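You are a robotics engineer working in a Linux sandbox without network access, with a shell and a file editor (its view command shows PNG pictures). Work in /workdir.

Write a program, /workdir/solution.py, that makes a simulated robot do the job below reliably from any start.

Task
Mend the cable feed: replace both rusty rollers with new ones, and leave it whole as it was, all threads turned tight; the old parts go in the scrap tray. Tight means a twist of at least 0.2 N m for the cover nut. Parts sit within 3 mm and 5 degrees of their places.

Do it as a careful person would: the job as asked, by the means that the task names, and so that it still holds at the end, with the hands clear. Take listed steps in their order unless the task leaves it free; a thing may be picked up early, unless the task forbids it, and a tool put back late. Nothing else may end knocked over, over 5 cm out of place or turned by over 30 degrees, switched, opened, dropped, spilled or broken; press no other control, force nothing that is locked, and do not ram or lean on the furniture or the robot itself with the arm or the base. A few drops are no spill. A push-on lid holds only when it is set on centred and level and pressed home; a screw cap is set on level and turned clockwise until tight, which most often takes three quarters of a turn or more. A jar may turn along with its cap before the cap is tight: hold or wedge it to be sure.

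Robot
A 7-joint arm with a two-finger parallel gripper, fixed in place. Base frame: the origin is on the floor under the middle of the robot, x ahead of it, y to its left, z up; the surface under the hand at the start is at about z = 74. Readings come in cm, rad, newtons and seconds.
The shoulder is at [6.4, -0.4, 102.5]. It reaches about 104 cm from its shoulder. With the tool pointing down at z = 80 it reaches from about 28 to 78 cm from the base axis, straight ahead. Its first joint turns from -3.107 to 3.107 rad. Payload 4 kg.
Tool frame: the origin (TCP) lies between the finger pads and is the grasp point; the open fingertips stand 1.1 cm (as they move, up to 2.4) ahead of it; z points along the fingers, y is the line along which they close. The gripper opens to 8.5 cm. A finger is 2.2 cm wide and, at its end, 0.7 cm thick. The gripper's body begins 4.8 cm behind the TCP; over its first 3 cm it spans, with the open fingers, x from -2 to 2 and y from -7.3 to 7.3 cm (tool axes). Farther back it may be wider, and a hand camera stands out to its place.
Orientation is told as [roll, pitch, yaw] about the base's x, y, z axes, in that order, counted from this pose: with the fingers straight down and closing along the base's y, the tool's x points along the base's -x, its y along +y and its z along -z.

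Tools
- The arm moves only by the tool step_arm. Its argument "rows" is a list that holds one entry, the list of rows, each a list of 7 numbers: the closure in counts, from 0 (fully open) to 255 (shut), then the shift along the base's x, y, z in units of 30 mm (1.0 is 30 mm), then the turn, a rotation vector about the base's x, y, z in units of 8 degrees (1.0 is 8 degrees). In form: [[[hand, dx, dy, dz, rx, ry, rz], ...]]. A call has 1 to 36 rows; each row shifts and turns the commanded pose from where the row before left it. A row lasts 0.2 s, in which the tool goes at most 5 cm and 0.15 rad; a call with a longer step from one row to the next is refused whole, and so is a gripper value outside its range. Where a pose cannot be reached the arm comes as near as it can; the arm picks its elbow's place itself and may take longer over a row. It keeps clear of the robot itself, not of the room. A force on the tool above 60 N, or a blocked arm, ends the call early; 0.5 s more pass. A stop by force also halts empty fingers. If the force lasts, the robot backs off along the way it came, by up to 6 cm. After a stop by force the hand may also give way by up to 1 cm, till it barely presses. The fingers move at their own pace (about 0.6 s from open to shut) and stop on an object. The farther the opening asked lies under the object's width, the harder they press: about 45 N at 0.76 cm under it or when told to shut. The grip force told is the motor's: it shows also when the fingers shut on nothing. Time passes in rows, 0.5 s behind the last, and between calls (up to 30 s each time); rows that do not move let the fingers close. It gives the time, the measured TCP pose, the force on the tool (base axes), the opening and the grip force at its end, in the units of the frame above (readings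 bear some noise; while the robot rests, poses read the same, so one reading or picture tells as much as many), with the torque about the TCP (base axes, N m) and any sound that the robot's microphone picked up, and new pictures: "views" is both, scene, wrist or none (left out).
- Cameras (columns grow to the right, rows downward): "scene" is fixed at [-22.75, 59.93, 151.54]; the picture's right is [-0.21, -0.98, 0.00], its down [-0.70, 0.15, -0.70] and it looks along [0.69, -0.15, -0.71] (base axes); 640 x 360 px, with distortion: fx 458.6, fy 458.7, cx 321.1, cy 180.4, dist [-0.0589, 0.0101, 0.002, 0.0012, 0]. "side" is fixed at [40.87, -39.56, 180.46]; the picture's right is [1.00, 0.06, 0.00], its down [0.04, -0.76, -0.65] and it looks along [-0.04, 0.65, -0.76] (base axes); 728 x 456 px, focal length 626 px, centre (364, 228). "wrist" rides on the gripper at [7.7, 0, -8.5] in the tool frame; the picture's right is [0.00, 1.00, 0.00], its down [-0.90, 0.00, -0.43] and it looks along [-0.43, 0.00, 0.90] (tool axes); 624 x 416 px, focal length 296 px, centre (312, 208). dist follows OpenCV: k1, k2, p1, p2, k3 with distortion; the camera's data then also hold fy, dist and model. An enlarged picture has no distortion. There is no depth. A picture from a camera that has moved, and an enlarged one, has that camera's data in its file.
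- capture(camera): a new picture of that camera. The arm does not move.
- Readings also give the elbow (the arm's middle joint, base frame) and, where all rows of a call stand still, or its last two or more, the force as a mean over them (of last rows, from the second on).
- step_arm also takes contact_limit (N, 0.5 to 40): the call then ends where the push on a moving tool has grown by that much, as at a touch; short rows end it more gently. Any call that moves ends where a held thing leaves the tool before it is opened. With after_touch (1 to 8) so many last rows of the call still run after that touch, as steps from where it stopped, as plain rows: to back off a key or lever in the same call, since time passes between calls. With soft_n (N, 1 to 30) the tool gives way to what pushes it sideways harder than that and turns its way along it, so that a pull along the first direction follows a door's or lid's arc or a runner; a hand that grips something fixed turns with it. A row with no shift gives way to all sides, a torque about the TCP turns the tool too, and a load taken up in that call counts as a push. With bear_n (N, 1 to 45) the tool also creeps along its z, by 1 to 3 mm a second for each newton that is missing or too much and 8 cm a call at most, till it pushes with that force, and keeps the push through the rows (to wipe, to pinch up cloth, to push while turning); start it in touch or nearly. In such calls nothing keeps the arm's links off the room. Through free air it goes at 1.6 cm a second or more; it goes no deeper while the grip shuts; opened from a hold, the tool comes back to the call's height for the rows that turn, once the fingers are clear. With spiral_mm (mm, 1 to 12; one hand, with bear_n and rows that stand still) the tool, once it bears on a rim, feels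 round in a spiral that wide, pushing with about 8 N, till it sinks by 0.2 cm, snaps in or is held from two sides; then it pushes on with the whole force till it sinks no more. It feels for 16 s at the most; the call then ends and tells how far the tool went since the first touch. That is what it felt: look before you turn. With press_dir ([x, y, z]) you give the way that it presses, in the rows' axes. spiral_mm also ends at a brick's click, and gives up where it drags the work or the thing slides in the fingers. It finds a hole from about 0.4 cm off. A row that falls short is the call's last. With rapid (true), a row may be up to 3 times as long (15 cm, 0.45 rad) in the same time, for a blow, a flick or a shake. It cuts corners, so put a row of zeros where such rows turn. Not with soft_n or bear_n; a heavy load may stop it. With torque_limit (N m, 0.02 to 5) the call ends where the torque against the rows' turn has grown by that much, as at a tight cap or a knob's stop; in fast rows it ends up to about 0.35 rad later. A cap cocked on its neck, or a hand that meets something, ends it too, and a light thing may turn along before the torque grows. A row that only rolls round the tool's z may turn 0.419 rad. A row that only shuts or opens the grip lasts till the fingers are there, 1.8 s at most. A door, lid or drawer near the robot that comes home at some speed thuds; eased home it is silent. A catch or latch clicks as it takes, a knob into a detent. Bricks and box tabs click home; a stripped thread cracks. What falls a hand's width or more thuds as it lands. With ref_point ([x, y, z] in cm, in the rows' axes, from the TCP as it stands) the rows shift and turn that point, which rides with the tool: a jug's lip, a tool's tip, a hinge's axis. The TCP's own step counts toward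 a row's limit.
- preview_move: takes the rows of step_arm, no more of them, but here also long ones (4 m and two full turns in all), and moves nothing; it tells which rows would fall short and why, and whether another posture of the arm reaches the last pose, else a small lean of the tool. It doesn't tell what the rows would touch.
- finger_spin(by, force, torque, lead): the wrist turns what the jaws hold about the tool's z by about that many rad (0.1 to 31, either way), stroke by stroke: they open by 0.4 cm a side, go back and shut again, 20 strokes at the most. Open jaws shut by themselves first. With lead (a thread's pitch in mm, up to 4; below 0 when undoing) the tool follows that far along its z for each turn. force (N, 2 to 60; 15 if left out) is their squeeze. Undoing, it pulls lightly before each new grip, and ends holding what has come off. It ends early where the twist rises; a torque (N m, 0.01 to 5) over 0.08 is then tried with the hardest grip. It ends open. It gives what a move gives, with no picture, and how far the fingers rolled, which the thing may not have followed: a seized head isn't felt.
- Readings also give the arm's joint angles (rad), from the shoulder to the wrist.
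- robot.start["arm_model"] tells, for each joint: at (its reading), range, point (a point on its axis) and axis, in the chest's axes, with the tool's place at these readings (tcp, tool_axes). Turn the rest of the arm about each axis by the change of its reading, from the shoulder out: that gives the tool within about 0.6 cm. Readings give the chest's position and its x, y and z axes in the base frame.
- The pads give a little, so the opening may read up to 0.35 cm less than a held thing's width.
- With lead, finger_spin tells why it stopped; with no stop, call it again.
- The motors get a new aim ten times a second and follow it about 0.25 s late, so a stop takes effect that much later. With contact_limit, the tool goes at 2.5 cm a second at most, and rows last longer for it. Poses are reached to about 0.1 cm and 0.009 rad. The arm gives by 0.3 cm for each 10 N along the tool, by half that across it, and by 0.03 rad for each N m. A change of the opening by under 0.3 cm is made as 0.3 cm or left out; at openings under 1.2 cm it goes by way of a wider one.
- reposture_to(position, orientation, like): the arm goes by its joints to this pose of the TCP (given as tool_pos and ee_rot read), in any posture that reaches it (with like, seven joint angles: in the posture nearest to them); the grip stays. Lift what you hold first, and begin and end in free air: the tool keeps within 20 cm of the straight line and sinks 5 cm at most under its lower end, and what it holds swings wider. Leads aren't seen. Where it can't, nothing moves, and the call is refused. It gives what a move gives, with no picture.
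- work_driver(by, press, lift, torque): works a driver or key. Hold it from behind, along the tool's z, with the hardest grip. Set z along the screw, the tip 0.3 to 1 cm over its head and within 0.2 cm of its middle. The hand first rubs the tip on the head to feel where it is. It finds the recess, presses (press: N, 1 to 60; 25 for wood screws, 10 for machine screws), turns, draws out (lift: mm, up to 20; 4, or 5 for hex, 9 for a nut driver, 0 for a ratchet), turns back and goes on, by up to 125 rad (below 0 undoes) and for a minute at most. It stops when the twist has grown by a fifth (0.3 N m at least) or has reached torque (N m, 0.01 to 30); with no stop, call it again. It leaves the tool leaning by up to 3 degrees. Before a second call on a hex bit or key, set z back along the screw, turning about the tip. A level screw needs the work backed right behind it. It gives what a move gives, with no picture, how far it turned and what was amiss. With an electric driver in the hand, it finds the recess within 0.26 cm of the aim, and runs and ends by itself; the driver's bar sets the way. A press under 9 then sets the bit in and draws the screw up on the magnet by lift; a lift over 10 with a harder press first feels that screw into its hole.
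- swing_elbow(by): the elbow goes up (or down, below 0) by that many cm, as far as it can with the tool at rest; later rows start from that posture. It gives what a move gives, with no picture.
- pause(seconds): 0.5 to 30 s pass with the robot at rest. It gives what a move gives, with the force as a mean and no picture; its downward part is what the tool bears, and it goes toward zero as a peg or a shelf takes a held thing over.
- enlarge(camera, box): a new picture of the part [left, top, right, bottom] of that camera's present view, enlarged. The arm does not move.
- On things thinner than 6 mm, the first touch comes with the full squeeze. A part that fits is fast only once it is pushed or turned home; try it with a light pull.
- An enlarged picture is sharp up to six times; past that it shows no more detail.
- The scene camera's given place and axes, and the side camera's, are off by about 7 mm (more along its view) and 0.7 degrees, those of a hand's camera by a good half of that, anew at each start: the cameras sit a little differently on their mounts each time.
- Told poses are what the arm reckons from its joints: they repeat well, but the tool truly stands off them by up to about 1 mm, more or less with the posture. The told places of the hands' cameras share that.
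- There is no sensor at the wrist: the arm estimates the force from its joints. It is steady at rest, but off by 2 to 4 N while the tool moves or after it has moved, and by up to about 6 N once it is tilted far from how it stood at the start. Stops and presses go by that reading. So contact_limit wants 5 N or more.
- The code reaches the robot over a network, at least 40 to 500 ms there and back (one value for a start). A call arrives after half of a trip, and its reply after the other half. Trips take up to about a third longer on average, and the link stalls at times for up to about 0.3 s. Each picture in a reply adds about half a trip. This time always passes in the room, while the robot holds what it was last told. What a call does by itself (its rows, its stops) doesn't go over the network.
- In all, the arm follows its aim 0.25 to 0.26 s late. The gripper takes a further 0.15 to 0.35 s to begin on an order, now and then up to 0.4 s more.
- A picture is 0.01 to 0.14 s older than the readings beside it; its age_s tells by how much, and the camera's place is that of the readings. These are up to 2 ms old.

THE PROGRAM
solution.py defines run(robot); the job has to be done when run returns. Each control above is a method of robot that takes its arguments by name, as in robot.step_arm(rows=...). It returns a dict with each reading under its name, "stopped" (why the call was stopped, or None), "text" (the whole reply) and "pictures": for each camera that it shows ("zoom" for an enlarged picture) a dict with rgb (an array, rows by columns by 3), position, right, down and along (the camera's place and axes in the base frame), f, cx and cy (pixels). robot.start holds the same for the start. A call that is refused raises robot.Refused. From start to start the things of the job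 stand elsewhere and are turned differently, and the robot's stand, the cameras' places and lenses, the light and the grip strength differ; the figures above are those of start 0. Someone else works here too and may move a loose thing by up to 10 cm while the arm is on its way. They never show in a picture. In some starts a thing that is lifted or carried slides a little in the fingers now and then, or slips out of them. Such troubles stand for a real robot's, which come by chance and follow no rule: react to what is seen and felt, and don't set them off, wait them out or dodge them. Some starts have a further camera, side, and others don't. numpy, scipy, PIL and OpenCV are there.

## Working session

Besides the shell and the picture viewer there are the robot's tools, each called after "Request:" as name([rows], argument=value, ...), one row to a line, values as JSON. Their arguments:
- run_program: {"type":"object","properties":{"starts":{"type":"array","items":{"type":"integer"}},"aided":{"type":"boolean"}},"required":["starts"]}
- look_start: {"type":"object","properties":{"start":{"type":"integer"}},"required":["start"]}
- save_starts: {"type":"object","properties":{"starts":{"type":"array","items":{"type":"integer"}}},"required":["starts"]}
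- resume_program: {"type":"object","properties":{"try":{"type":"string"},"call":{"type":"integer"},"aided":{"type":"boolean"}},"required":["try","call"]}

Start 0 reads:
time: 0.0
tool_pos: [34.11, 30.88, 103.79]
ee_rot: [0.0, -0.001, 0.0]
force: [0.0, 0.0, 0.0]
moment: [0.0, 0.0, 0.0]
width: 8.53
finger_force: 0.1
joint angles: [0.824, 0.274, -0.007, 1.562, 0.003, 1.304, 2.311]
elbow: [14.09, 7.99, 143.02]
chest position: [-0.0, 0.0, 102.48]
chest axes: [[1.0, 0.0002, 0.0], [-0.0002, 1.0, 0.0], [0.0, 0.0, 1.0]]
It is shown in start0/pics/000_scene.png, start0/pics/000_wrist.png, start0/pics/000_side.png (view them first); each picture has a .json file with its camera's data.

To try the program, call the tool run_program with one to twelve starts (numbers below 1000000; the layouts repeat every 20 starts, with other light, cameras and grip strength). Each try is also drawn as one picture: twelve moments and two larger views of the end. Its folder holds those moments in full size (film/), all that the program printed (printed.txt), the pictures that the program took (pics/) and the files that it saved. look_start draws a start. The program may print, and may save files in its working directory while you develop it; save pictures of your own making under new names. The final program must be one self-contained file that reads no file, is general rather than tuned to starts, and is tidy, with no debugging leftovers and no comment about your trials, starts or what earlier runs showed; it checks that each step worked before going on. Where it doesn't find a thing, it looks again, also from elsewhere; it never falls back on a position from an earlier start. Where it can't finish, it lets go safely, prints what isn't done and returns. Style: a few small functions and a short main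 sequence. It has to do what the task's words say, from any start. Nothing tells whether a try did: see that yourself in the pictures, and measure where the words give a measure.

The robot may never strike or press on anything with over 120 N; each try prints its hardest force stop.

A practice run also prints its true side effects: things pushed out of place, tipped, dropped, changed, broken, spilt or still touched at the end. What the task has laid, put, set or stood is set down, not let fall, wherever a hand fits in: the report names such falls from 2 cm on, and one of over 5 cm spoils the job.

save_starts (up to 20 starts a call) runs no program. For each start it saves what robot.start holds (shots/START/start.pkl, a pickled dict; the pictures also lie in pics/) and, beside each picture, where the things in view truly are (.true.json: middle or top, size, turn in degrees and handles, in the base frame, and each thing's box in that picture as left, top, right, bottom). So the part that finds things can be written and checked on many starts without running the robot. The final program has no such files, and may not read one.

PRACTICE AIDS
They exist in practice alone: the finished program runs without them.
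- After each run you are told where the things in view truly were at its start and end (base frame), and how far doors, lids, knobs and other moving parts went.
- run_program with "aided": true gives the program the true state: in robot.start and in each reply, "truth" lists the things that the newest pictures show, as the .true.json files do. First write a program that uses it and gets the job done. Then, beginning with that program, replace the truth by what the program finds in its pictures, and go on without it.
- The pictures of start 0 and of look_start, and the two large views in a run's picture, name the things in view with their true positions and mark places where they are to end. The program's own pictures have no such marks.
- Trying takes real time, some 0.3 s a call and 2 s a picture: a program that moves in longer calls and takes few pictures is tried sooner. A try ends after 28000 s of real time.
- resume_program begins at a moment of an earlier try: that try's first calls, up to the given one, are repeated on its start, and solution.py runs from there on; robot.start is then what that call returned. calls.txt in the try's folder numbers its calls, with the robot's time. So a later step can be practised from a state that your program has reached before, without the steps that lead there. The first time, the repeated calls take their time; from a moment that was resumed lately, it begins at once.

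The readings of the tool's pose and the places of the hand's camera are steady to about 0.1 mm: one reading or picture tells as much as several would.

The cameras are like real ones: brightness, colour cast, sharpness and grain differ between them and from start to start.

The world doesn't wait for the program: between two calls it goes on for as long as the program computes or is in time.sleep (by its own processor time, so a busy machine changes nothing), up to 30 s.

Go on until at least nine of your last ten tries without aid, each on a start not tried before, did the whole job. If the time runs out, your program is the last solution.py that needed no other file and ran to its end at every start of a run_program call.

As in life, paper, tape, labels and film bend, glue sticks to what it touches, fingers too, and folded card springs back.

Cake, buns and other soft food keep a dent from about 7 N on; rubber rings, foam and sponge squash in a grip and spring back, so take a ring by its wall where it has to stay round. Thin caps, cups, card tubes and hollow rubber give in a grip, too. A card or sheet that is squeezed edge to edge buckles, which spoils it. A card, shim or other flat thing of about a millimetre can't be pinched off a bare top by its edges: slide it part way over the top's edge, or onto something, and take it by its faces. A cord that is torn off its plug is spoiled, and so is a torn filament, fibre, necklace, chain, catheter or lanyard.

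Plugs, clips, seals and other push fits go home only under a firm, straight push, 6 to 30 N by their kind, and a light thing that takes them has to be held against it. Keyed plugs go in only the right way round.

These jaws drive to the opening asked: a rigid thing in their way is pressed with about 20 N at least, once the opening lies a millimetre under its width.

```bash
cd /workdir; ls -laR . | head -50; cat start0/pics/*.json
```

```text
.:
total 16
drwxr-xr-x  4 agent agent 4096 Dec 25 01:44 .
drwxr-xr-x 22 root  root  4096 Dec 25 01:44 ..
drwxr-xr-x  2 agent agent 4096 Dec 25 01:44 pics
drwxr-xr-x  3 agent agent 4096 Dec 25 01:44 start0

./pics:
total 8
drwxr-xr-x 2 agent agent 4096 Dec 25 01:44 .
drwxr-xr-x 4 agent agent 4096 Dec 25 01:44 ..

./start0:
total 12
drwxr-xr-x 3 agent agent 4096 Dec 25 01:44 .
drwxr-xr-x 4 agent agent 4096 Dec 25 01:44 ..
drwxr-xr-x 2 agent agent 4096 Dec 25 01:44 pics

./start0/pics:
total 1120
drwxr-xr-x 2 agent agent   4096 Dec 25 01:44 .
drwxr-xr-x 3 agent agent   4096 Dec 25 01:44 ..
-rw-r--r-- 1 agent agent    274 Jan  1  1970 000_scene.json
-rw-r--r-- 1 agent agent 327966 Jan  1  1970 000_scene.png
-rw-r--r-- 1 agent agent    196 Jan  1  1970 000_side.json
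-rw-r--r-- 1 agent agent 421634 Jan  1  1970 000_side.png
-rw-r--r-- 1 agent agent    193 Jan  1  1970 000_wrist.json
-rw-r--r-- 1 agent agent 371447 Jan  1  1970 000_wrist.png
{"position": [-22.75, 59.93, 151.54], "right": [-0.2083, -0.9781, 0.0], "down": [-0.696, 0.1482, -0.7026], "along": [0.6872, -0.1464, -0.7116], "f": 458.6, "cx": 321.1, "cy": 180.4, "fy": 458.7, "dist": [-0.0589, 0.0101, 0.002, 0.0012, 0], "model": "radial", "age_s": 0.075}{"position": [40.87, -39.56, 180.46], "right": [0.9983, 0.0576, 0.0], "down": [0.0438, -0.7593, -0.6493], "along": [-0.0374, 0.6482, -0.7605], "f": 626.4, "cx": 364.0, "cy": 228.0, "age_s": 0.104}{"position": [26.54, 30.84, 112.24], "right": [-0.0002, 1.0, 0.0001], "down": [0.9027, 0.0001, 0.4304], "along": [0.4304, 0.0002, -0.9027], "f": 295.6, "cx": 312.0, "cy": 208.0, "age_s": 0.016}
```

View /workdir/start0/pics/000_scene.png

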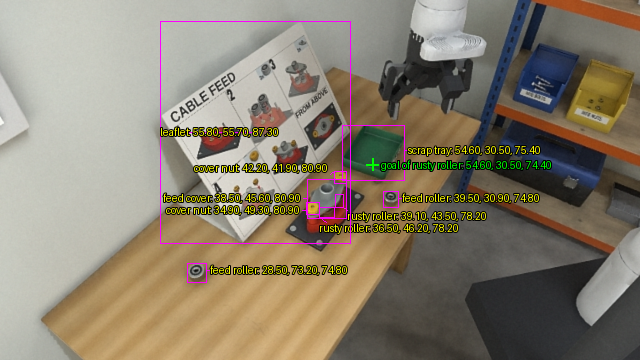

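View /workdir/start0/pics/000_wrist.png

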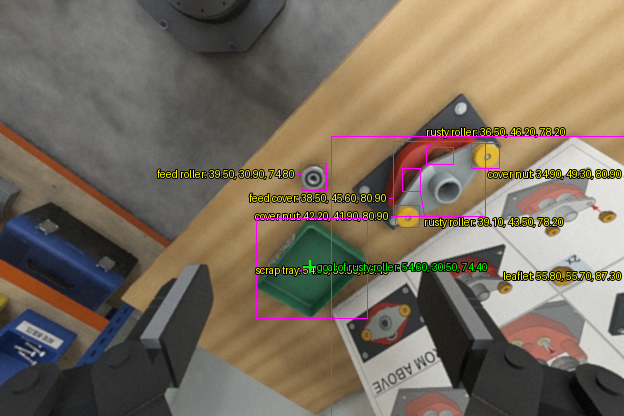

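View /workdir/start0/pics/000_side.png

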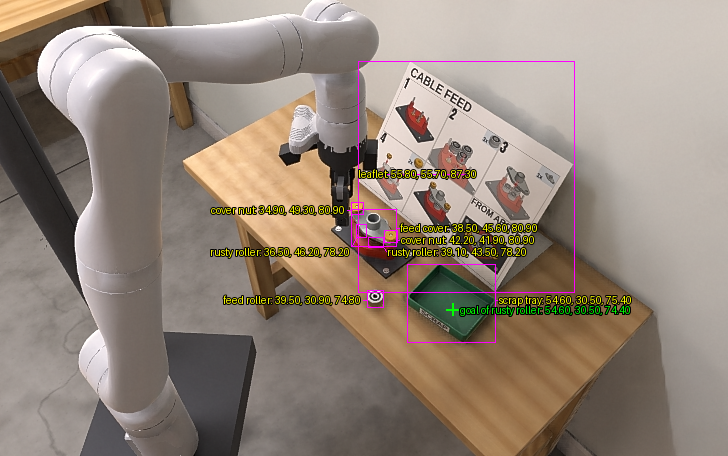

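Request:
save_starts(starts=[0,1,2,3,4,5,6,7,8,9,10,11,12,13,14,15,16,17,18,19])

```text
shots/0: start.pkl, pics/000_scene.true.json, pics/000_wrist.true.json, pics/000_side.true.json
shots/1: start.pkl, pics/000_scene.true.json, pics/000_wrist.true.json, pics/000_side.true.json
shots/2: start.pkl, pics/000_scene.true.json, pics/000_wrist.true.json, pics/000_side.true.json
shots/3: start.pkl, pics/000_scene.true.json, pics/000_wrist.true.json, pics/000_side.true.json
shots/4: start.pkl, pics/000_scene.true.json, pics/000_wrist.true.json, pics/000_side.true.json
shots/5: start.pkl, pics/000_scene.true.json, pics/000_wrist.true.json, pics/000_side.true.json
shots/6: start.pkl, pics/000_scene.true.json, pics/000_wrist.true.json, pics/000_side.true.json
shots/7: start.pkl, pics/000_scene.true.json, pics/000_wrist.true.json, pics/000_side.true.json
shots/8: start.pkl, pics/000_scene.true.json, pics/000_wrist.true.json, pics/000_side.true.json
shots/9: start.pkl, pics/000_scene.true.json, pics/000_wrist.true.json, pics/000_side.true.json
shots/10: start.pkl, pics/000_scene.true.json, pics/000_wrist.true.json, pics/000_side.true.json
shots/11: start.pkl, pics/000_scene.true.json, pics/000_wrist.true.json, pics/000_side.true.json
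shots/12: start.pkl, pics/000_scene.true.json, pics/000_wrist.true.json, pics/000_side.true.json
shots/13: start.pkl, pics/000_scene.true.json, pics/000_wrist.true.json, pics/000_side.true.json
shots/14: start.pkl, pics/000_scene.true.json, pics/000_wrist.true.json, pics/000_side.true.json
shots/15: start.pkl, pics/000_scene.true.json, pics/000_wrist.true.json, pics/000_side.true.json
shots/16: start.pkl, pics/000_scene.true.json, pics/000_wrist.true.json, pics/000_side.true.json
shots/17: start.pkl, pics/000_scene.true.json, pics/000_wrist.true.json, pics/000_side.true.json
shots/18: start.pkl, pics/000_scene.true.json, pics/000_wrist.true.json, pics/000_side.true.json
shots/19: start.pkl, pics/000_scene.true.json, pics/000_wrist.true.json, pics/000_side.true.json
```

```bash
cd /workdir; ls -R shots | head -40; nproc; free -g; python3 -c "import cv2, scipy, numpy; print(cv2.__version__, scipy.__version__, numpy.__version__)"; python3 --version; pip list 2>/dev/null
```

```text
shots:
0
1
10
11
12
13
14
15
16
17
18
19
2
3
4
5
6
7
8
9

shots/0:
pics
start.pkl

shots/0/pics:
000_scene.json
000_scene.png
000_scene.true.json
000_side.json
000_side.png
000_side.true.json
000_wrist.json
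000_wrist.png
000_wrist.true.json

shots/1:
pics
start.pkl
2
               total        used        free      shared  buff/cache   available
Mem:               3           0           3           0           0           3
Swap:              0           0           0
4.12.0 1.16.1 2.3.5
Python 3.13.15
```

```bash
cd /workdir; cat shots/0/pics/000_scene.true.json; echo; python3 -c "
import pickle
s=pickle.load(open('shots/0/start.pkl','rb'))
for k,v in s.items():
    if k=='pictures':
        for c,p in v.items(): print(c,{a:(b if a!='rgb' else b.shape) for a,b in p.items()})
    else: print(k,':',v)
"
```

```text
{"time_s": 0.0, "things": [{"name": "feed roller", "centre": [39.5, 30.9, 74.8], "size": [3.2, 3.2, 1.7], "yaw": 49.0, "tilt": 0, "foot_top_z": [74.0, 75.7], "box": [383, 191, 398, 207]}, {"name": "feed roller", "centre": [28.5, 73.2, 74.8], "size": [3.2, 3.2, 1.7], "yaw": -127.0, "tilt": 0, "foot_top_z": [74.0, 75.7], "box": [187, 263, 206, 282]}, {"name": "feed cover", "centre": [38.5, 45.6, 80.9], "size": [12.8, 5.6, 3.0], "yaw": -45.0, "tilt": 0, "foot_top_z": [79.4, 82.4], "box": [307, 179, 346, 218]}, {"name": "cover nut", "centre": [34.9, 49.3, 80.9], "size": [2.5, 2.5, 1.5], "yaw": -45.0, "tilt": 0, "foot_top_z": [80.2, 81.7], "box": [306, 202, 319, 214]}, {"name": "cover nut", "centre": [42.2, 41.9, 80.9], "size": [2.5, 2.5, 1.5], "yaw": -45.0, "tilt": 0, "foot_top_z": [80.2, 81.7], "box": [334, 171, 346, 183]}, {"name": "rusty roller", "centre": [36.5, 46.2, 78.2], "size": [3.2, 3.2, 1.7], "yaw": -45.0, "tilt": 0, "foot_top_z": [77.4, 79.1], "box": [319, 207, 334, 217]}, {"name": "rusty roller", "centre": [39.1, 43.5, 78.2], "size": [3.2, 3.2, 1.7], "yaw": -45.0, "tilt": 0, "foot_top_z": [77.4, 79.1], "box": [335, 194, 343, 207]}, {"name": "scrap", "top":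 [54.6, 30.5, 74.4], "size": [13.4, 10.4], "yaw": -37.0}, {"name": "scrap tray", "centre": [54.6, 30.5, 75.4], "size": [14.0, 11.0, 2.8], "yaw": -37.0, "tilt": 0, "foot_top_z": [74.0, 76.8], "box": [342, 125, 404, 180]}, {"name": "leaflet", "centre": [55.8, 55.7, 87.3], "size": [42.0, 19.3, 26.5], "yaw": -45.0, "tilt": 0, "foot_top_z": [74.0, 100.5], "box": [160, 21, 350, 243]}]}
stopped : None
text : time: 0.0
tool_pos: [34.11, 30.88, 103.79]
ee_rot: [0.0, -0.001, 0.0]
force: [0.0, 0.0, 0.0]
moment: [0.0, 0.0, 0.0]
width: 8.53
finger_force: 0.1
joint angles: [0.824, 0.274, -0.007, 1.562, 0.003, 1.304, 2.311]
elbow: [14.09, 7.99, 143.02]
chest position: [-0.0, 0.0, 102.48]
chest axes: [[1.0, 0.0002, 0.0], [-0.0002, 1.0, 0.0], [0.0, 0.0, 1.0]]
time : 0.0
tool_pos : [34.11, 30.88, 103.79]
ee_rot : [0.0, -0.001, 0.0]
force : [0.0, 0.0, 0.0]
moment : [0.0, 0.0, 0.0]
width : 8.53
finger_force : 0.1
joint angles : [0.824, 0.274, -0.007, 1.562, 0.003, 1.304, 2.311]
elbow : [14.09, 7.99, 143.02]
chest position : [-0.0, 0.0, 102.48]
chest axes : [[1.0, 0.0002, 0.0], [-0.0002, 1.0, 0.0], [0.0, 0.0, 1.0]]
scene {'position': array([-22.75,  59.93, 151.54]), 'right': array([-0.2083, -0.9781,  0.    ]), 'down': array([-0.696 ,  0.1482, -0.7026]), 'along': array([ 0.6872, -0.1464, -0.7116]), 'f': 458.6, 'cx': 321.1, 'cy': 180.4, 'fy': 458.7, 'dist': array([-0.0589,  0.0101,  0.002 ,  0.0012,  0.    ]), 'model': 'radial', 'age_s': 0.075, 'rgb': (360, 640, 3)}
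wrist {'position': array([ 26.54,  30.84, 112.24]), 'right': array([-2.e-04,  1.e+00,  1.e-04]), 'down': array([9.027e-01, 1.000e-04, 4.304e-01]), 'along': array([ 4.304e-01,  2.000e-04, -9.027e-01]), 'f': 295.6, 'cx': 312.0, 'cy': 208.0, 'age_s': 0.016, 'rgb': (416, 624, 3)}
side {'position': array([ 40.87, -39.56, 180.46]), 'right': array([0.9983, 0.0576, 0.    ]), 'down': array([ 0.0438, -0.7593, -0.6493]), 'along': array([-0.0374,  0.6482, -0.7605]), 'f': 626.4, 'cx': 364.0, 'cy': 228.0, 'age_s': 0.104, 'rgb': (456, 728, 3)}
arm_model : {'at': [0.82397, 0.27437, -0.00733, 1.56259, 0.00314, 1.30306, 2.31012], 'range': [[-3.05433, 3.05433], [-2.19911, 2.19911], [-3.05433, 3.05433], [0.03491, 2.53073], [-3.05433, 3.05433], [-2.04204, 2.04204], [-3.05433, 3.05433]], 'point': [[6.0, 0.0, -12.84], [6.39, -0.37, 0.0], [10.73, 3.38, 20.25], [14.13, 8.0, 40.5], [27.21, 23.28, 35.03], [34.09, 30.85, 32.24], [34.1, 30.87, 15.5]], 'axis': [[0.0, 0.0, 1.0], [-0.7338, 0.6793, 0.0], [-0.184, -0.1988, -0.9626], [-0.7386, 0.6742, 0.002], [-0.6501, -0.7129, 0.2629], [-0.7391, 0.6736, -0.001], [-0.0019, -0.0005, 1.0]], 'slides': [False, False, False, False, False, False, False], 'tcp': [34.13, 30.88, 1.29], 'tool_axes': [[-1.0, -0.0003, -0.0019], [-0.0003, 1.0, 0.0005], [0.0019, 0.0005, -1.0]]}
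```

```bash
cd /workdir; mkdir -p tmp; python3 -c "
import pickle,cv2,numpy as np
ims=[]
for i in range(20):
    s=pickle.load(open(f'shots/{i}/start.pkl','rb'))
    im=s['pictures']['scene']['rgb'][:,:,::-1].copy()
    print(i,im.shape,list(s['pictures']),s['tool_pos'],s['ee_rot'],s['pictures']['scene']['position'],s['pictures']['wrist']['rgb'].shape,s['pictures']['wrist']['f'])
    im=cv2.resize(im,(480,270))
    cv2.putText(im,str(i),(5,20),0,0.7,(0,0,255),2)
    ims.append(im)
cv2.imwrite('tmp/scenes.png',np.vstack([np.hstack(ims[r*4:r*4+4]) for r in range(5)]))
"
```

```text
0 (360, 640, 3) ['scene', 'wrist', 'side'] [34.11, 30.88, 103.79] [0.0, -0.001, 0.0] [-22.75  59.93 151.54] (416, 624, 3) 295.6
1 (360, 640, 3) ['scene', 'wrist', 'side'] [45.81, 4.39, 111.53] [0.0, -0.002, 0.0] [-24.21  43.97 135.61] (416, 624, 3) 295.6
2 (360, 640, 3) ['scene', 'wrist', 'side'] [14.62, 43.59, 101.6] [0.003, -0.004, 0.002] [ 55.28 -30.87 148.06] (416, 624, 3) 295.6
3 (360, 640, 3) ['scene', 'wrist', 'side'] [45.73, -4.99, 107.16] [0.002, -0.002, 0.002] [-44.83  31.55 134.23] (416, 624, 3) 295.6
4 (360, 640, 3) ['scene', 'wrist', 'side'] [-0.29, 42.97, 105.88] [0.0, -0.002, 0.0] [ 51.81 -13.29 157.63] (416, 624, 3) 295.6
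5 (360, 640, 3) ['scene', 'wrist', 'side'] [34.84, 30.02, 106.73] [0.0, -0.001, 0.0] [ 48.05 -10.92 153.97] (416, 624, 3) 295.6
6 (360, 640, 3) ['scene', 'wrist', 'side'] [47.42, 26.76, 104.17] [0.0, 0.002, 0.002] [ 59.18 -50.05 180.94] (416, 624, 3) 295.6
7 (360, 640, 3) ['scene', 'wrist', 'side'] [11.91, 35.7, 108.36] [0.0, 0.0, -0.002] [ 37.62 -45.31 134.23] (416, 624, 3) 295.6
8 (360, 640, 3) ['scene', 'wrist', 'side'] [48.03, -7.28, 101.99] [0.0, -0.002, 0.0] [-17.76  37.59 135.14] (416, 624, 3) 295.6
9 (360, 640, 3) ['scene', 'wrist', 'side'] [37.86, 28.8, 101.04] [0.0, 0.0, 0.0] [-24.93  31.89 136.16] (416, 624, 3) 295.6
10 (360, 640, 3) ['scene', 'wrist', 'side'] [43.31, 15.53, 111.55] [0.002, 0.0, 0.0] [ -8.37  37.51 140.97] (416, 624, 3) 295.6
11 (360, 640, 3) ['scene', 'wrist', 'side'] [44.01, 13.32, 103.61] [0.0, 0.0, 0.0] [-26.2   45.09 135.87] (416, 624, 3) 295.6
12 (360, 640, 3) ['scene', 'wrist', 'side'] [10.86, 35.99, 110.65] [0.0, 0.0, 0.002] [ 59.09 -33.44 134.74] (416, 624, 3) 295.6
13 (360, 640, 3) ['scene', 'wrist', 'side'] [40.98, 10.94, 106.97] [0.002, 0.0, 0.0] [ 55.49 -27.65 146.69] (416, 624, 3) 295.6
14 (360, 640, 3) ['scene', 'wrist', 'side'] [35.41, 29.33, 105.88] [0.0, 0.0, 0.0] [ 47.83 -16.87 155.12] (416, 624, 3) 295.6
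15 (360, 640, 3) ['scene', 'wrist', 'side'] [32.99, 32.06, 103.12] [0.0, 0.0, 0.0] [ 36.06 -32.45 145.86] (416, 624, 3) 295.6
16 (360, 640, 3) ['scene', 'wrist', 'side'] [32.67, 32.88, 105.33] [0.0, 0.0, -0.002] [ 72.41 -45.43 132.56] (416, 624, 3) 295.6
17 (360, 640, 3) ['scene', 'wrist', 'side'] [44.84, 10.14, 104.6] [0.0, 0.0, 0.0] [-21.75  30.1  144.49] (416, 624, 3) 295.6
18 (360, 640, 3) ['scene', 'wrist', 'side'] [45.87, 3.64, 110.88] [0.0, -0.002, 0.0] [-65.04  47.13 149.01] (416, 624, 3) 295.6
19 (360, 640, 3) ['scene', 'wrist', 'side'] [50.65, 0.06, 105.17] [0.0, 0.0, 0.0] [ -6.67  43.25 141.1 ] (416, 624, 3) 295.6
```

View /workdir/tmp/scenes.png

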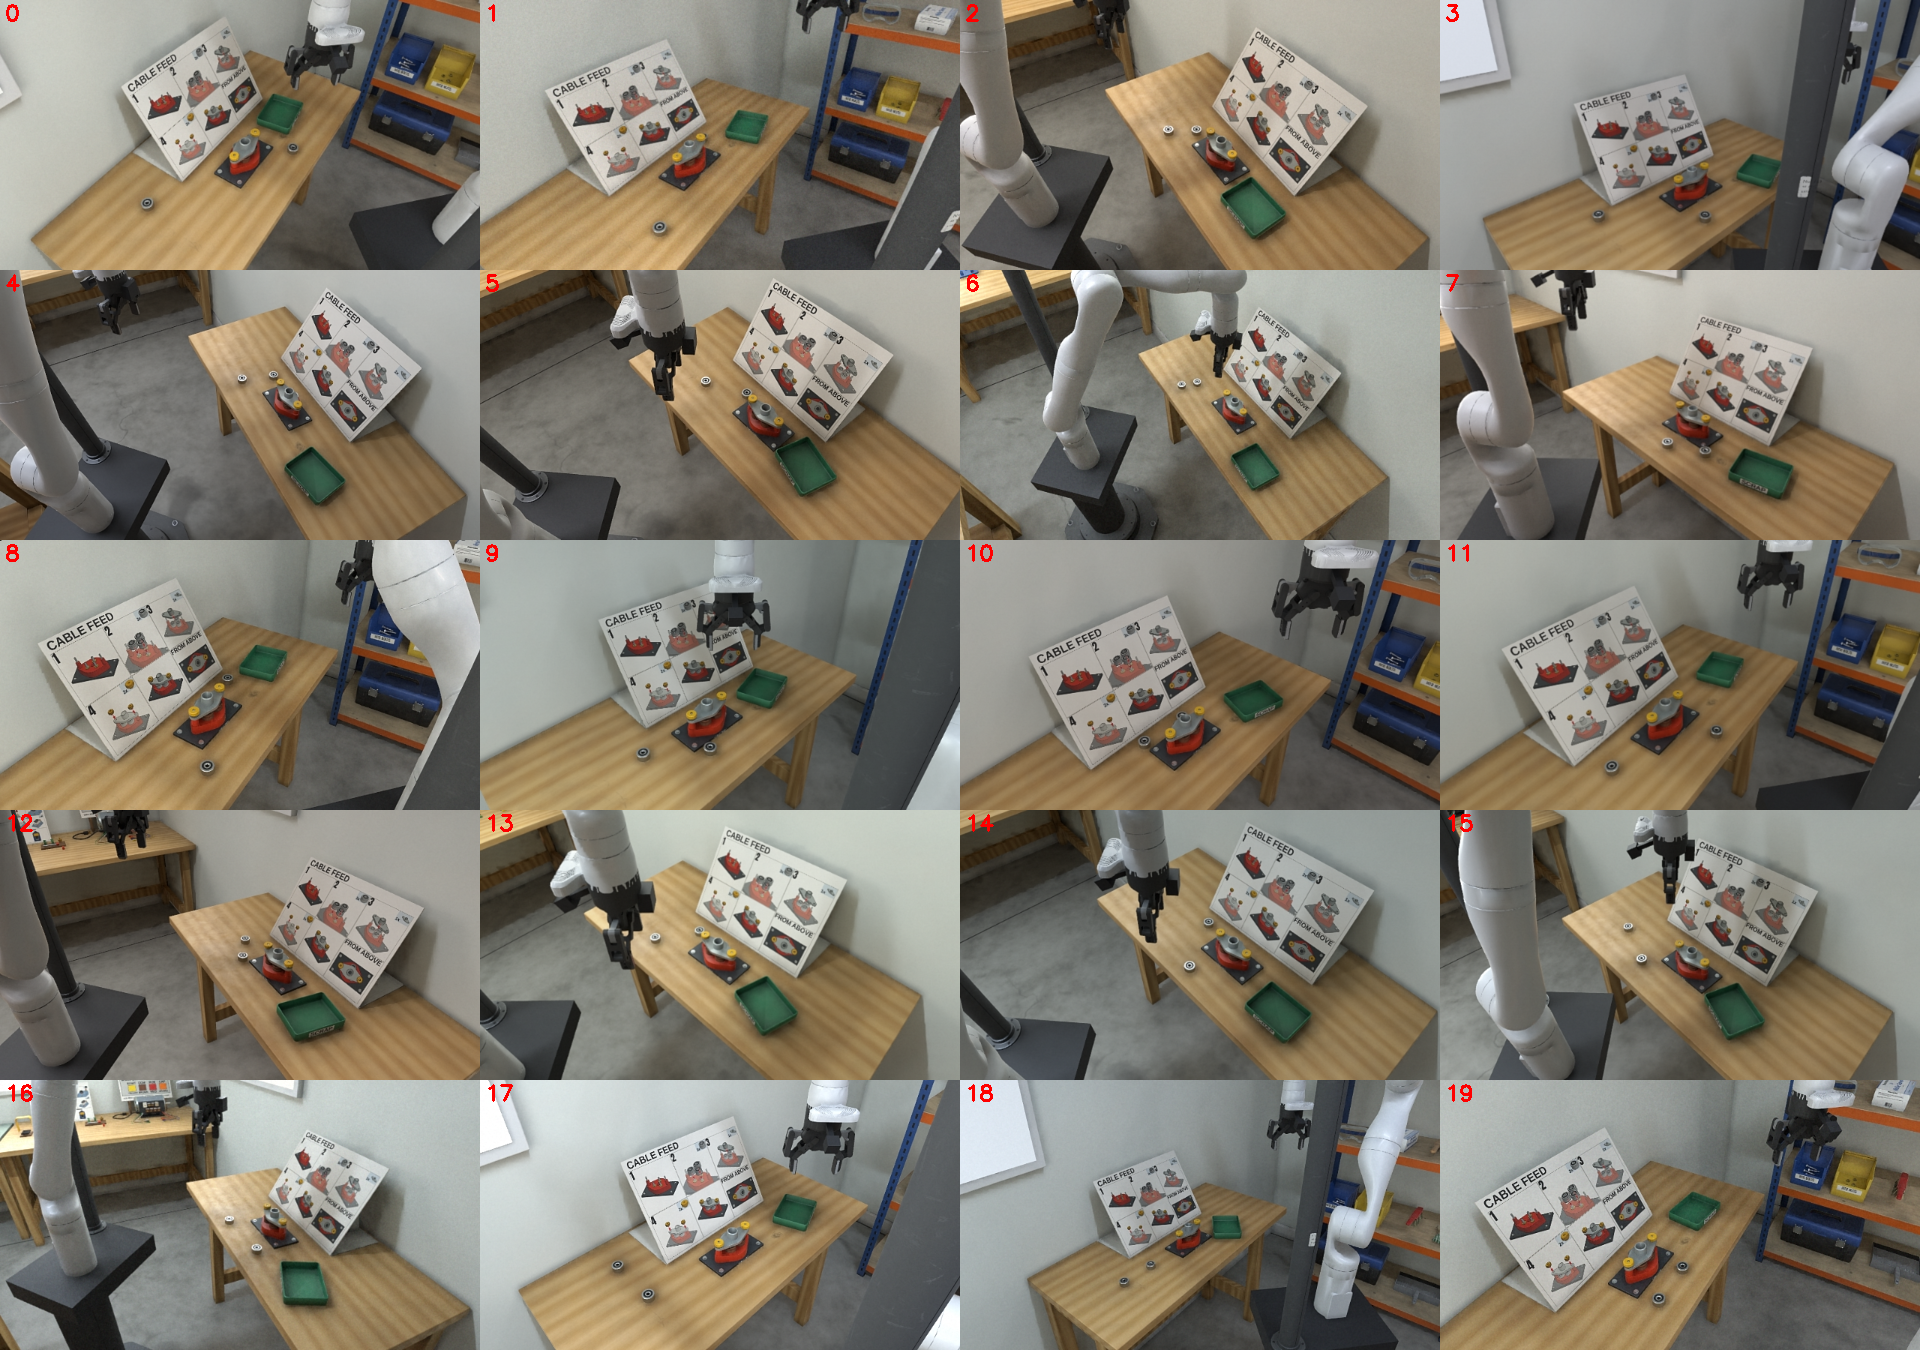

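```bash
cd /workdir; python3 -c "
import pickle,cv2,numpy as np,json
ims=[]
for i in range(20):
    s=pickle.load(open(f'shots/{i}/start.pkl','rb'))
    im=s['pictures']['wrist']['rgb'][:,:,::-1].copy()
    im=cv2.resize(im,(468,312))
    cv2.putText(im,str(i),(5,20),0,0.7,(0,0,255),2)
    ims.append(im)
    T={}
    for c in ['scene','wrist','side']:
        for t in json.load(open(f'shots/{i}/pics/000_{c}.true.json'))['things']:
            T[(t['name'],tuple(t.get('centre',t.get('top'))))]=t
    print('---',i)
    for k,t in sorted(T.items()):
        if k[0]!='scrap': print('  ',k[0],k[1],t['size'],t['yaw'])
cv2.imwrite('tmp/wrists.png',np.vstack([np.hstack(ims[r*4:r*4+4]) for r in range(5)]))
"
```

```text
--- 0
   cover nut (34.9, 49.3, 80.9) [2.5, 2.5, 1.5] -45.0
   cover nut (42.2, 41.9, 80.9) [2.5, 2.5, 1.5] -45.0
   feed cover (38.5, 45.6, 80.9) [12.8, 5.6, 3.0] -45.0
   feed roller (28.5, 73.2, 74.8) [3.2, 3.2, 1.7] -127.0
   feed roller (39.5, 30.9, 74.8) [3.2, 3.2, 1.7] 49.0
   leaflet (55.8, 55.7, 87.3) [42.0, 19.3, 26.5] -45.0
   rusty roller (36.5, 46.2, 78.2) [3.2, 3.2, 1.7] -45.0
   rusty roller (39.1, 43.5, 78.2) [3.2, 3.2, 1.7] -45.0
   scrap tray (54.6, 30.5, 75.4) [14.0, 11.0, 2.8] -37.0
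--- 1
   cover nut (41.9, 42.2, 80.9) [2.5, 2.5, 1.5] -45.0
   cover nut (49.3, 34.9, 80.9) [2.5, 2.5, 1.5] -45.0
   feed cover (45.6, 38.5, 80.9) [12.8, 5.6, 3.0] -45.0
   feed roller (24.8, 48.4, 74.8) [3.2, 3.2, 1.7] 0.0
   feed roller (57.4, 33.2, 74.8) [3.2, 3.2, 1.7] -162.0
   rusty roller (43.5, 39.1, 78.2) [3.2, 3.2, 1.7] -45.0
   rusty roller (46.2, 36.5, 78.2) [3.2, 3.2, 1.7] -45.0
   scrap tray (60.1, 17.8, 75.4) [14.0, 11.0, 2.8] -32.0
--- 2
   cover nut (45.5, 31.6, 80.9) [2.5, 2.5, 1.5] -45.0
   cover nut (52.8, 24.3, 80.9) [2.5, 2.5, 1.5] -45.0
   feed cover (49.1, 27.9, 80.9) [12.8, 5.6, 3.0] -45.0
   feed roller (31.2, 34.9, 74.8) [3.2, 3.2, 1.7] 72.0
   feed roller (40.0, 36.8, 74.8) [3.2, 3.2, 1.7] -128.0
   rusty roller (47.1, 28.5, 78.2) [3.2, 3.2, 1.7] -45.0
   rusty roller (49.7, 25.9, 78.2) [3.2, 3.2, 1.7] -45.0
--- 3
   cover nut (34.9, 35.1, 80.9) [2.5, 2.5, 1.5] -45.0
   cover nut (42.2, 27.8, 80.9) [2.5, 2.5, 1.5] -45.0
   feed cover (38.5, 31.5, 80.9) [12.8, 5.6, 3.0] -45.0
   feed roller (25.8, 56.0, 74.8) [3.2, 3.2, 1.7] -173.0
   feed roller (26.6, 27.8, 74.8) [3.2, 3.2, 1.7] 102.0
   rusty roller (36.5, 32.0, 78.2) [3.2, 3.2, 1.7] -45.0
   rusty roller (39.1, 29.4, 78.2) [3.2, 3.2, 1.7] -45.0
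   scrap tray (49.6, 9.5, 75.4) [14.0, 11.0, 2.8] -29.0
--- 4
   cover nut (41.9, 56.4, 80.9) [2.5, 2.5, 1.5] -45.0
   cover nut (49.3, 49.0, 80.9) [2.5, 2.5, 1.5] -45.0
   feed cover (45.6, 52.7, 80.9) [12.8, 5.6, 3.0] -45.0
   feed roller (27.6, 59.1, 74.8) [3.2, 3.2, 1.7] -69.0
   feed roller (37.8, 64.4, 74.8) [3.2, 3.2, 1.7] -72.0
   rusty roller (43.5, 53.2, 78.2) [3.2, 3.2, 1.7] -45.0
   rusty roller (46.2, 50.6, 78.2) [3.2, 3.2, 1.7] -45.0
--- 5
   cover nut (52.5, 45.8, 80.9) [2.5, 2.5, 1.5] -45.0
   cover nut (59.9, 38.4, 80.9) [2.5, 2.5, 1.5] -45.0
   feed cover (56.2, 42.1, 80.9) [12.8, 5.6, 3.0] -45.0
   feed roller (37.5, 56.5, 74.8) [3.2, 3.2, 1.7] 155.0
   feed roller (51.1, 52.5, 74.8) [3.2, 3.2, 1.7] 57.0
   rusty roller (54.1, 42.6, 78.2) [3.2, 3.2, 1.7] -45.0
   rusty roller (56.8, 40.0, 78.2) [3.2, 3.2, 1.7] -45.0
--- 6
   cover nut (49.0, 35.2, 80.9) [2.5, 2.5, 1.5] -45.0
   cover nut (56.4, 27.8, 80.9) [2.5, 2.5, 1.5] -45.0
   feed cover (52.7, 31.5, 80.9) [12.8, 5.6, 3.0] -45.0
   feed roller (29.6, 40.2, 74.8) [3.2, 3.2, 1.7] 66.0
   feed roller (35.4, 43.1, 74.8) [3.2, 3.2, 1.7] -144.0
   feed roller (54.2, 33.0, 78.2) [3.2, 3.2, 1.7] -45.0
   leaflet (66.2, 46.1, 87.3) [42.0, 19.3, 26.5] -44.0
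   rusty roller (50.6, 32.0, 78.2) [3.2, 3.2, 1.7] -45.0
   rusty roller (53.2, 29.4, 78.2) [3.2, 3.2, 1.7] -45.0
   scrap tray (63.7, 10.1, 75.4) [14.0, 11.0, 2.8] -48.0
--- 7
   cover nut (38.4, 38.7, 80.9) [2.5, 2.5, 1.5] -45.0
   cover nut (45.7, 31.3, 80.9) [2.5, 2.5, 1.5] -45.0
   feed cover (42.1, 35.0, 80.9) [12.8, 5.6, 3.0] -45.0
   feed roller (34.8, 27.7, 74.8) [3.2, 3.2, 1.7] 109.0
   feed roller (45.4, 24.0, 74.8) [3.2, 3.2, 1.7] 118.0
   rusty roller (40.0, 35.6, 78.2) [3.2, 3.2, 1.7] -45.0
   rusty roller (42.6, 32.9, 78.2) [3.2, 3.2, 1.7] -45.0
--- 8
   cover nut (41.9, 35.2, 80.9) [2.5, 2.5, 1.5] -45.0
   cover nut (49.3, 27.8, 80.9) [2.5, 2.5, 1.5] -45.0
   feed cover (45.6, 31.5, 80.9) [12.8, 5.6, 3.0] -45.0
   feed roller (30.2, 34.2, 74.8) [3.2, 3.2, 1.7] 176.0
   feed roller (47.1, 33.0, 78.2) [3.2, 3.2, 1.7] -45.0
   feed roller (60.3, 23.6, 74.8) [3.2, 3.2, 1.7] -12.0
   rusty roller (43.5, 32.0, 78.2) [3.2, 3.2, 1.7] -45.0
   rusty roller (46.2, 29.4, 78.2) [3.2, 3.2, 1.7] -45.0
   scrap tray (65.6, 11.2, 75.4) [14.0, 11.0, 2.8] -37.0
--- 9
   cover nut (38.4, 38.7, 80.9) [2.5, 2.5, 1.5] -45.0
   cover nut (45.7, 31.3, 80.9) [2.5, 2.5, 1.5] -45.0
   feed cover (42.1, 35.0, 80.9) [12.8, 5.6, 3.0] -45.0
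   feed roller (31.4, 50.1, 74.8) [3.2, 3.2, 1.7] -24.0
   feed roller (33.1, 34.2, 74.8) [3.2, 3.2, 1.7] -80.0
   feed roller (43.6, 36.5, 78.2) [3.2, 3.2, 1.7] -45.0
   leaflet (62.4, 42.6, 87.3) [42.0, 19.3, 26.5] -46.0
   rusty roller (40.0, 35.6, 78.2) [3.2, 3.2, 1.7] -45.0
   rusty roller (42.6, 32.9, 78.2) [3.2, 3.2, 1.7] -45.0
   scrap tray (57.1, 19.1, 75.4) [14.0, 11.0, 2.8] -28.0
--- 10
   cover nut (49.0, 42.2, 80.9) [2.5, 2.5, 1.5] -45.0
   cover nut (56.4, 34.9, 80.9) [2.5, 2.5, 1.5] -45.0
   feed cover (52.7, 38.5, 80.9) [12.8, 5.6, 3.0] -45.0
   feed roller (52.1, 49.3, 74.8) [3.2, 3.2, 1.7] 131.0
   feed roller (60.7, 39.5, 74.8) [3.2, 3.2, 1.7] 67.0
   rusty roller (50.6, 39.1, 78.2) [3.2, 3.2, 1.7] -45.0
   rusty roller (53.2, 36.5, 78.2) [3.2, 3.2, 1.7] -45.0
   scrap tray (66.1, 18.7, 75.4) [14.0, 11.0, 2.8] -63.0
--- 11
   cover nut (34.9, 42.2, 80.9) [2.5, 2.5, 1.5] -45.0
   cover nut (42.2, 34.9, 80.9) [2.5, 2.5, 1.5] -45.0
   feed cover (38.5, 38.5, 80.9) [12.8, 5.6, 3.0] -45.0
   feed roller (26.5, 52.4, 74.8) [3.2, 3.2, 1.7] -134.0
   feed roller (33.7, 26.6, 74.8) [3.2, 3.2, 1.7] 162.0
   feed roller (40.0, 40.1, 78.2) [3.2, 3.2, 1.7] -45.0
   rusty roller (36.5, 39.1, 78.2) [3.2, 3.2, 1.7] -45.0
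   rusty roller (39.1, 36.5, 78.2) [3.2, 3.2, 1.7] -45.0
   scrap tray (59.8, 18.6, 75.4) [14.0, 11.0, 2.8] -35.0
--- 12
   cover nut (45.5, 45.8, 80.9) [2.5, 2.5, 1.5] -45.0
   cover nut (52.8, 38.4, 80.9) [2.5, 2.5, 1.5] -45.0
   feed cover (49.1, 42.1, 80.9) [12.8, 5.6, 3.0] -45.0
   feed roller (35.6, 56.0, 74.8) [3.2, 3.2, 1.7] 68.0
   feed roller (37.5, 46.1, 74.8) [3.2, 3.2, 1.7] -106.0
   rusty roller (47.1, 42.6, 78.2) [3.2, 3.2, 1.7] -45.0
   rusty roller (49.7, 40.0, 78.2) [3.2, 3.2, 1.7] -45.0
--- 13
   cover nut (52.5, 38.7, 80.9) [2.5, 2.5, 1.5] -45.0
   cover nut (59.9, 31.3, 80.9) [2.5, 2.5, 1.5] -45.0
   feed cover (56.2, 35.0, 80.9) [12.8, 5.6, 3.0] -45.0
   feed roller (36.3, 44.0, 74.8) [3.2, 3.2, 1.7] 152.0
   feed roller (50.4, 46.8, 74.8) [3.2, 3.2, 1.7] -161.0
   rusty roller (54.1, 35.6, 78.2) [3.2, 3.2, 1.7] -45.0
   rusty roller (56.8, 32.9, 78.2) [3.2, 3.2, 1.7] -45.0
   scrap tray (68.2, 18.2, 75.4) [14.0, 11.0, 2.8] -62.0
--- 14
   cover nut (49.0, 49.3, 80.9) [2.5, 2.5, 1.5] -45.0
   cover nut (56.3, 41.9, 80.9) [2.5, 2.5, 1.5] -45.0
   feed cover (52.7, 45.6, 80.9) [12.8, 5.6, 3.0] -45.0
   feed roller (40.6, 41.0, 74.8) [3.2, 3.2, 1.7] -23.0
   feed roller (45.1, 58.9, 74.8) [3.2, 3.2, 1.7] -135.0
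   feed roller (54.2, 47.1, 78.2) [3.2, 3.2, 1.7] -45.0
   rusty roller (50.6, 46.2, 78.2) [3.2, 3.2, 1.7] -45.0
   rusty roller (53.2, 43.5, 78.2) [3.2, 3.2, 1.7] -45.0
   scrap tray (64.8, 27.9, 75.4) [14.0, 11.0, 2.8] -44.0
--- 15
   cover nut (34.9, 35.1, 80.9) [2.5, 2.5, 1.5] -45.0
   cover nut (42.2, 27.8, 80.9) [2.5, 2.5, 1.5] -45.0
   feed cover (38.5, 31.5, 80.9) [12.8, 5.6, 3.0] -45.0
   feed roller (16.7, 49.1, 74.8) [3.2, 3.2, 1.7] 108.0
   feed roller (23.1, 34.2, 74.8) [3.2, 3.2, 1.7] -94.0
   feed roller (40.1, 33.0, 78.2) [3.2, 3.2, 1.7] -45.0
   leaflet (51.8, 46.4, 87.3) [42.0, 19.3, 26.5] -44.0
   rusty roller (36.5, 32.0, 78.2) [3.2, 3.2, 1.7] -45.0
   rusty roller (39.1, 29.4, 78.2) [3.2, 3.2, 1.7] -45.0
   scrap tray (49.8, 16.0, 75.4) [14.0, 11.0, 2.8] -65.0
--- 16
   cover nut (49.0, 42.2, 80.9) [2.5, 2.5, 1.5] -45.0
   cover nut (56.3, 34.9, 80.9) [2.5, 2.5, 1.5] -45.0
   feed cover (52.7, 38.5, 80.9) [12.8, 5.6, 3.0] -45.0
   feed roller (36.6, 38.3, 74.8) [3.2, 3.2, 1.7] -7.0
   feed roller (51.0, 26.0, 74.8) [3.2, 3.2, 1.7] 81.0
   leaflet (65.0, 54.0, 87.3) [42.0, 19.3, 26.5] -47.0
   rusty roller (50.6, 39.1, 78.2) [3.2, 3.2, 1.7] -45.0
   rusty roller (53.2, 36.5, 78.2) [3.2, 3.2, 1.7] -45.0
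--- 17
   cover nut (45.5, 31.6, 80.9) [2.5, 2.5, 1.5] -45.0
   cover nut (52.8, 24.3, 80.9) [2.5, 2.5, 1.5] -45.0
   feed cover (49.1, 27.9, 80.9) [12.8, 5.6, 3.0] -45.0
   feed roller (32.8, 49.2, 74.8) [3.2, 3.2, 1.7] 2.0
   feed roller (42.7, 59.3, 74.8) [3.2, 3.2, 1.7] 167.0
   leaflet (65.8, 38.2, 87.3) [42.0, 19.3, 26.5] -45.0
   rusty roller (47.1, 28.5, 78.2) [3.2, 3.2, 1.7] -45.0
   rusty roller (49.7, 25.9, 78.2) [3.2, 3.2, 1.7] -45.0
   scrap tray (66.5, 7.1, 75.4) [14.0, 11.0, 2.8] -25.0
--- 18
   cover nut (41.9, 42.2, 80.9) [2.5, 2.5, 1.5] -45.0
   cover nut (49.3, 34.9, 80.9) [2.5, 2.5, 1.5] -45.0
   feed cover (45.6, 38.5, 80.9) [12.8, 5.6, 3.0] -45.0
   feed roller (24.4, 61.6, 74.8) [3.2, 3.2, 1.7] -161.0
   feed roller (32.3, 53.1, 74.8) [3.2, 3.2, 1.7] -88.0
   rusty roller (43.5, 39.1, 78.2) [3.2, 3.2, 1.7] -45.0
   rusty roller (46.2, 36.5, 78.2) [3.2, 3.2, 1.7] -45.0
   scrap tray (53.4, 22.5, 75.4) [14.0, 11.0, 2.8] -6.0
--- 19
   cover nut (52.5, 38.7, 80.9) [2.5, 2.5, 1.5] -45.0
   cover nut (59.9, 31.3, 80.9) [2.5, 2.5, 1.5] -45.0
   feed cover (56.2, 35.0, 80.9) [12.8, 5.6, 3.0] -45.0
   feed roller (44.6, 33.3, 74.8) [3.2, 3.2, 1.7] -61.0
   feed roller (53.1, 25.0, 74.8) [3.2, 3.2, 1.7] -9.0
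   rusty roller (54.1, 35.6, 78.2) [3.2, 3.2, 1.7] -45.0
   rusty roller (56.8, 32.9, 78.2) [3.2, 3.2, 1.7] -45.0
   scrap tray (75.1, 14.5, 75.4) [14.0, 11.0, 2.8] -50.0
```

```bash
cd /workdir; cat > solution.py <<'EOF'
import numpy as np, cv2
from scipy.spatial.transform import Rotation as Rot
def save(n,p): cv2.imwrite(n+'.png',p['rgb'][:,:,::-1])
def run(robot):
    print(robot.start['truth'])
    r=robot.enlarge(camera='scene',box=[40,40,320,300]); save('a',r['pictures']['zoom'])
    print(r['text']); print({k:v for k,v in r['pictures']['zoom'].items() if k!='rgb'}, r['pictures']['zoom']['rgb'].shape)
    r=robot.enlarge(camera='scene',box=[60,100,180,200]); save('b',r['pictures']['zoom'])
    r=robot.enlarge(camera='scene',box=[140,80,260,180]); save('c',r['pictures']['zoom'])
    r=robot.enlarge(camera='scene',box=[200,130,320,230]); save('d',r['pictures']['zoom'])
    r=robot.enlarge(camera='scene',box=[110,170,230,270]); save('e',r['pictures']['zoom'])
    r=robot.enlarge(camera='scene',box=[220,180,340,280]); save('f',r['pictures']['zoom'])
    print(r['text']); print({k:v for k,v in r['pictures']['zoom'].items() if k!='rgb'}, r['pictures']['zoom']['rgb'].shape)
    print([m for m in dir(robot) if not m.startswith('_')])
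EOF
```

```text
(no output)
```

Request:
run_program(starts=[8], aided=true)

```text
start 8: the program ran to its end; ended at 1 s after 6 calls; force stops 0; side effects: none; picture: runs/002_start8/film.png
truly, at the start (base frame, cm): feed roller middle [47.1, 33.0, 78.2], turned -45.0 degrees; feed roller middle [30.2, 34.2, 74.8], turned 176.0 degrees; feed roller middle [60.3, 23.6, 74.8], turned -12.0 degrees; feed cover middle [45.6, 31.5, 80.9], turned -45.0 degrees; cover nut middle [41.9, 35.2, 80.9], turned -45.0 degrees; cover nut middle [49.3, 27.8, 80.9], turned -45.0 degrees; rusty roller middle [43.5, 32.0, 78.2], turned -45.0 degrees; rusty roller middle [46.2, 29.4, 78.2], turned -45.0 degrees; scrap top [65.6, 11.2, 74.4], turned -37.0 degrees; scrap tray middle [65.6, 11.2, 75.4], turned -37.0 degrees
truly, at the end (base frame, cm): feed roller middle [47.1, 33.0, 78.2], turned -45.0 degrees; feed roller middle [30.2, 34.2, 74.8], turned 176.0 degrees; feed roller middle [60.3, 23.6, 74.8], turned -12.0 degrees; feed cover middle [45.6, 31.5, 80.9], turned -45.0 degrees; cover nut middle [41.9, 35.2, 80.9], turned -45.0 degrees; cover nut middle [49.3, 27.8, 80.9], turned -45.0 degrees; rusty roller middle [43.5, 32.0, 78.2], turned -45.0 degrees; rusty roller middle [46.2, 29.4, 78.2], turned -45.0 degrees; scrap top [65.6, 11.2, 74.4], turned -37.0 degrees; scrap tray middle [65.6, 11.2, 75.4], turned -37.0 degrees
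[{'name': 'feed roller', 'centre': [47.1, 33.0, 78.2], 'size': [3.2, 3.2, 1.7], 'yaw': -45.0, 'tilt': 0, 'foot_top_z': [77.4, 79.1]}, {'name': 'feed roller', 'centre': [30.2, 34.2, 74.8], 'size': [3.2, 3.2, 1.7], 'yaw': 176.0, 'tilt': 0, 'foot_top_z': [74.0, 75.7]}, {'name': 'feed roller', 'centre': [60.3, 23.6, 74.8], 'size': [3.2, 3.2, 1.7], 'yaw': -12.0, 'tilt': 0, 'foot_top_z': [74.0, 75.7]}, {'name': 'feed cover', 'centre': [45.6, 31.5, 80.9], 'size': [12.8, 5.6, 3.0], 'yaw': -45.0, 'tilt': 0, 'foot_top_z': [79.4, 82.4]}, {'name': 'cover nut', 'centre': [41.9, 35.2, 80.9], 'size': [2.5, 2.5, 1.5], 'yaw': -45.0, 'tilt': 0, 'foot_top_z': [80.2, 81.7]}, {'name': 'cover nut', 'centre': [49.3, 27.8, 80.9], 'size': [2.5, 2.5, 1.5], 'yaw': -45.0, 'tilt': 0, 'foot_top_z': [80.2, 81.7]}, {'name': 'rusty roller', 'centre': [43.5, 32.0, 78.2], 'size': [3.2, 3.2, 1.7], 'yaw': -45.0, 'tilt': 0, 'foot_top_z': [77.4, 79.1]}, {'name': 'rusty roller', 'centre': [46.2, 29.4, 78.2], 'size': [3.2, 3.2, 1.7], 'yaw': -45.0, 'tilt': 0, 'foot_top_z': [77.4, 79.1]}, {'name': 'scrap', 'top': [65.6, 11.2, 74.4], 'size': [13.4, 10.4], 'yaw': -37.0}, {'name': 'scrap tray', 'centre': [65.6, 11.2, 75.4], 'size': [14.0, 11.0, 2.8], 'yaw': -37.0, 'tilt': 0, 'foot_top_z': [74.0, 76.8]}]
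1.34 times; it has an f, cx and cy of its own
{'position': array([-17.76,  37.59, 135.14]), 'right': array([-0.2229, -0.9748,  0.    ]), 'down': array([-0.5746,  0.1314, -0.8078]), 'along': array([ 0.7875, -0.1801, -0.5894]), 'f': 606.4, 'cx': 451.0, 'cy': 194.5, 'age_s': 0.044} (358, 640, 3)
3.57 times; it has an f, cx and cy of its own
{'position': array([-17.76,  37.59, 135.14]), 'right': array([-0.2229, -0.9748,  0.    ]), 'down': array([-0.5746,  0.1314, -0.8078]), 'along': array([ 0.7875, -0.1801, -0.5894]), 'f': 1615.4, 'cx': 467.6, 'cy': 1.4, 'age_s': 0.031} (358, 640, 3)
['Refused', 'start']
```

```bash
cd /workdir; ls -R runs/002_start8 | head -50; cd runs/002_start8; python3 -c "
import cv2,numpy as np
ims=[cv2.imread(n+'.png') for n in 'abcdef']
ims=[cv2.resize(i,(640,358)) for i in ims]
cv2.imwrite('/workdir/tmp/m.png',np.vstack([np.hstack(ims[r*2:r*2+2]) for r in range(3)]))"
```

```text
runs/002_start8:
a.png
b.png
c.png
calls.txt
d.png
e.png
f.png
film
film.png
pics
printed.txt
solution.py

runs/002_start8/film:
00_0s.png
01_0s.png
02_0s.png
03_0s.png
04_0s.png
05_0s.png
06_1s.png
07_1s.png
08_1s.png
09_1s.png
10_1s.png
11_1s.png

runs/002_start8/pics:
000_scene.json
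000_scene.png
000_side.json
000_side.png
000_wrist.json
000_wrist.png
001_zoom.json
001_zoom.png
002_zoom.json
002_zoom.png
003_zoom.json
003_zoom.png
004_zoom.json
004_zoom.png
005_zoom.json
005_zoom.png
006_zoom.json
006_zoom.png
```

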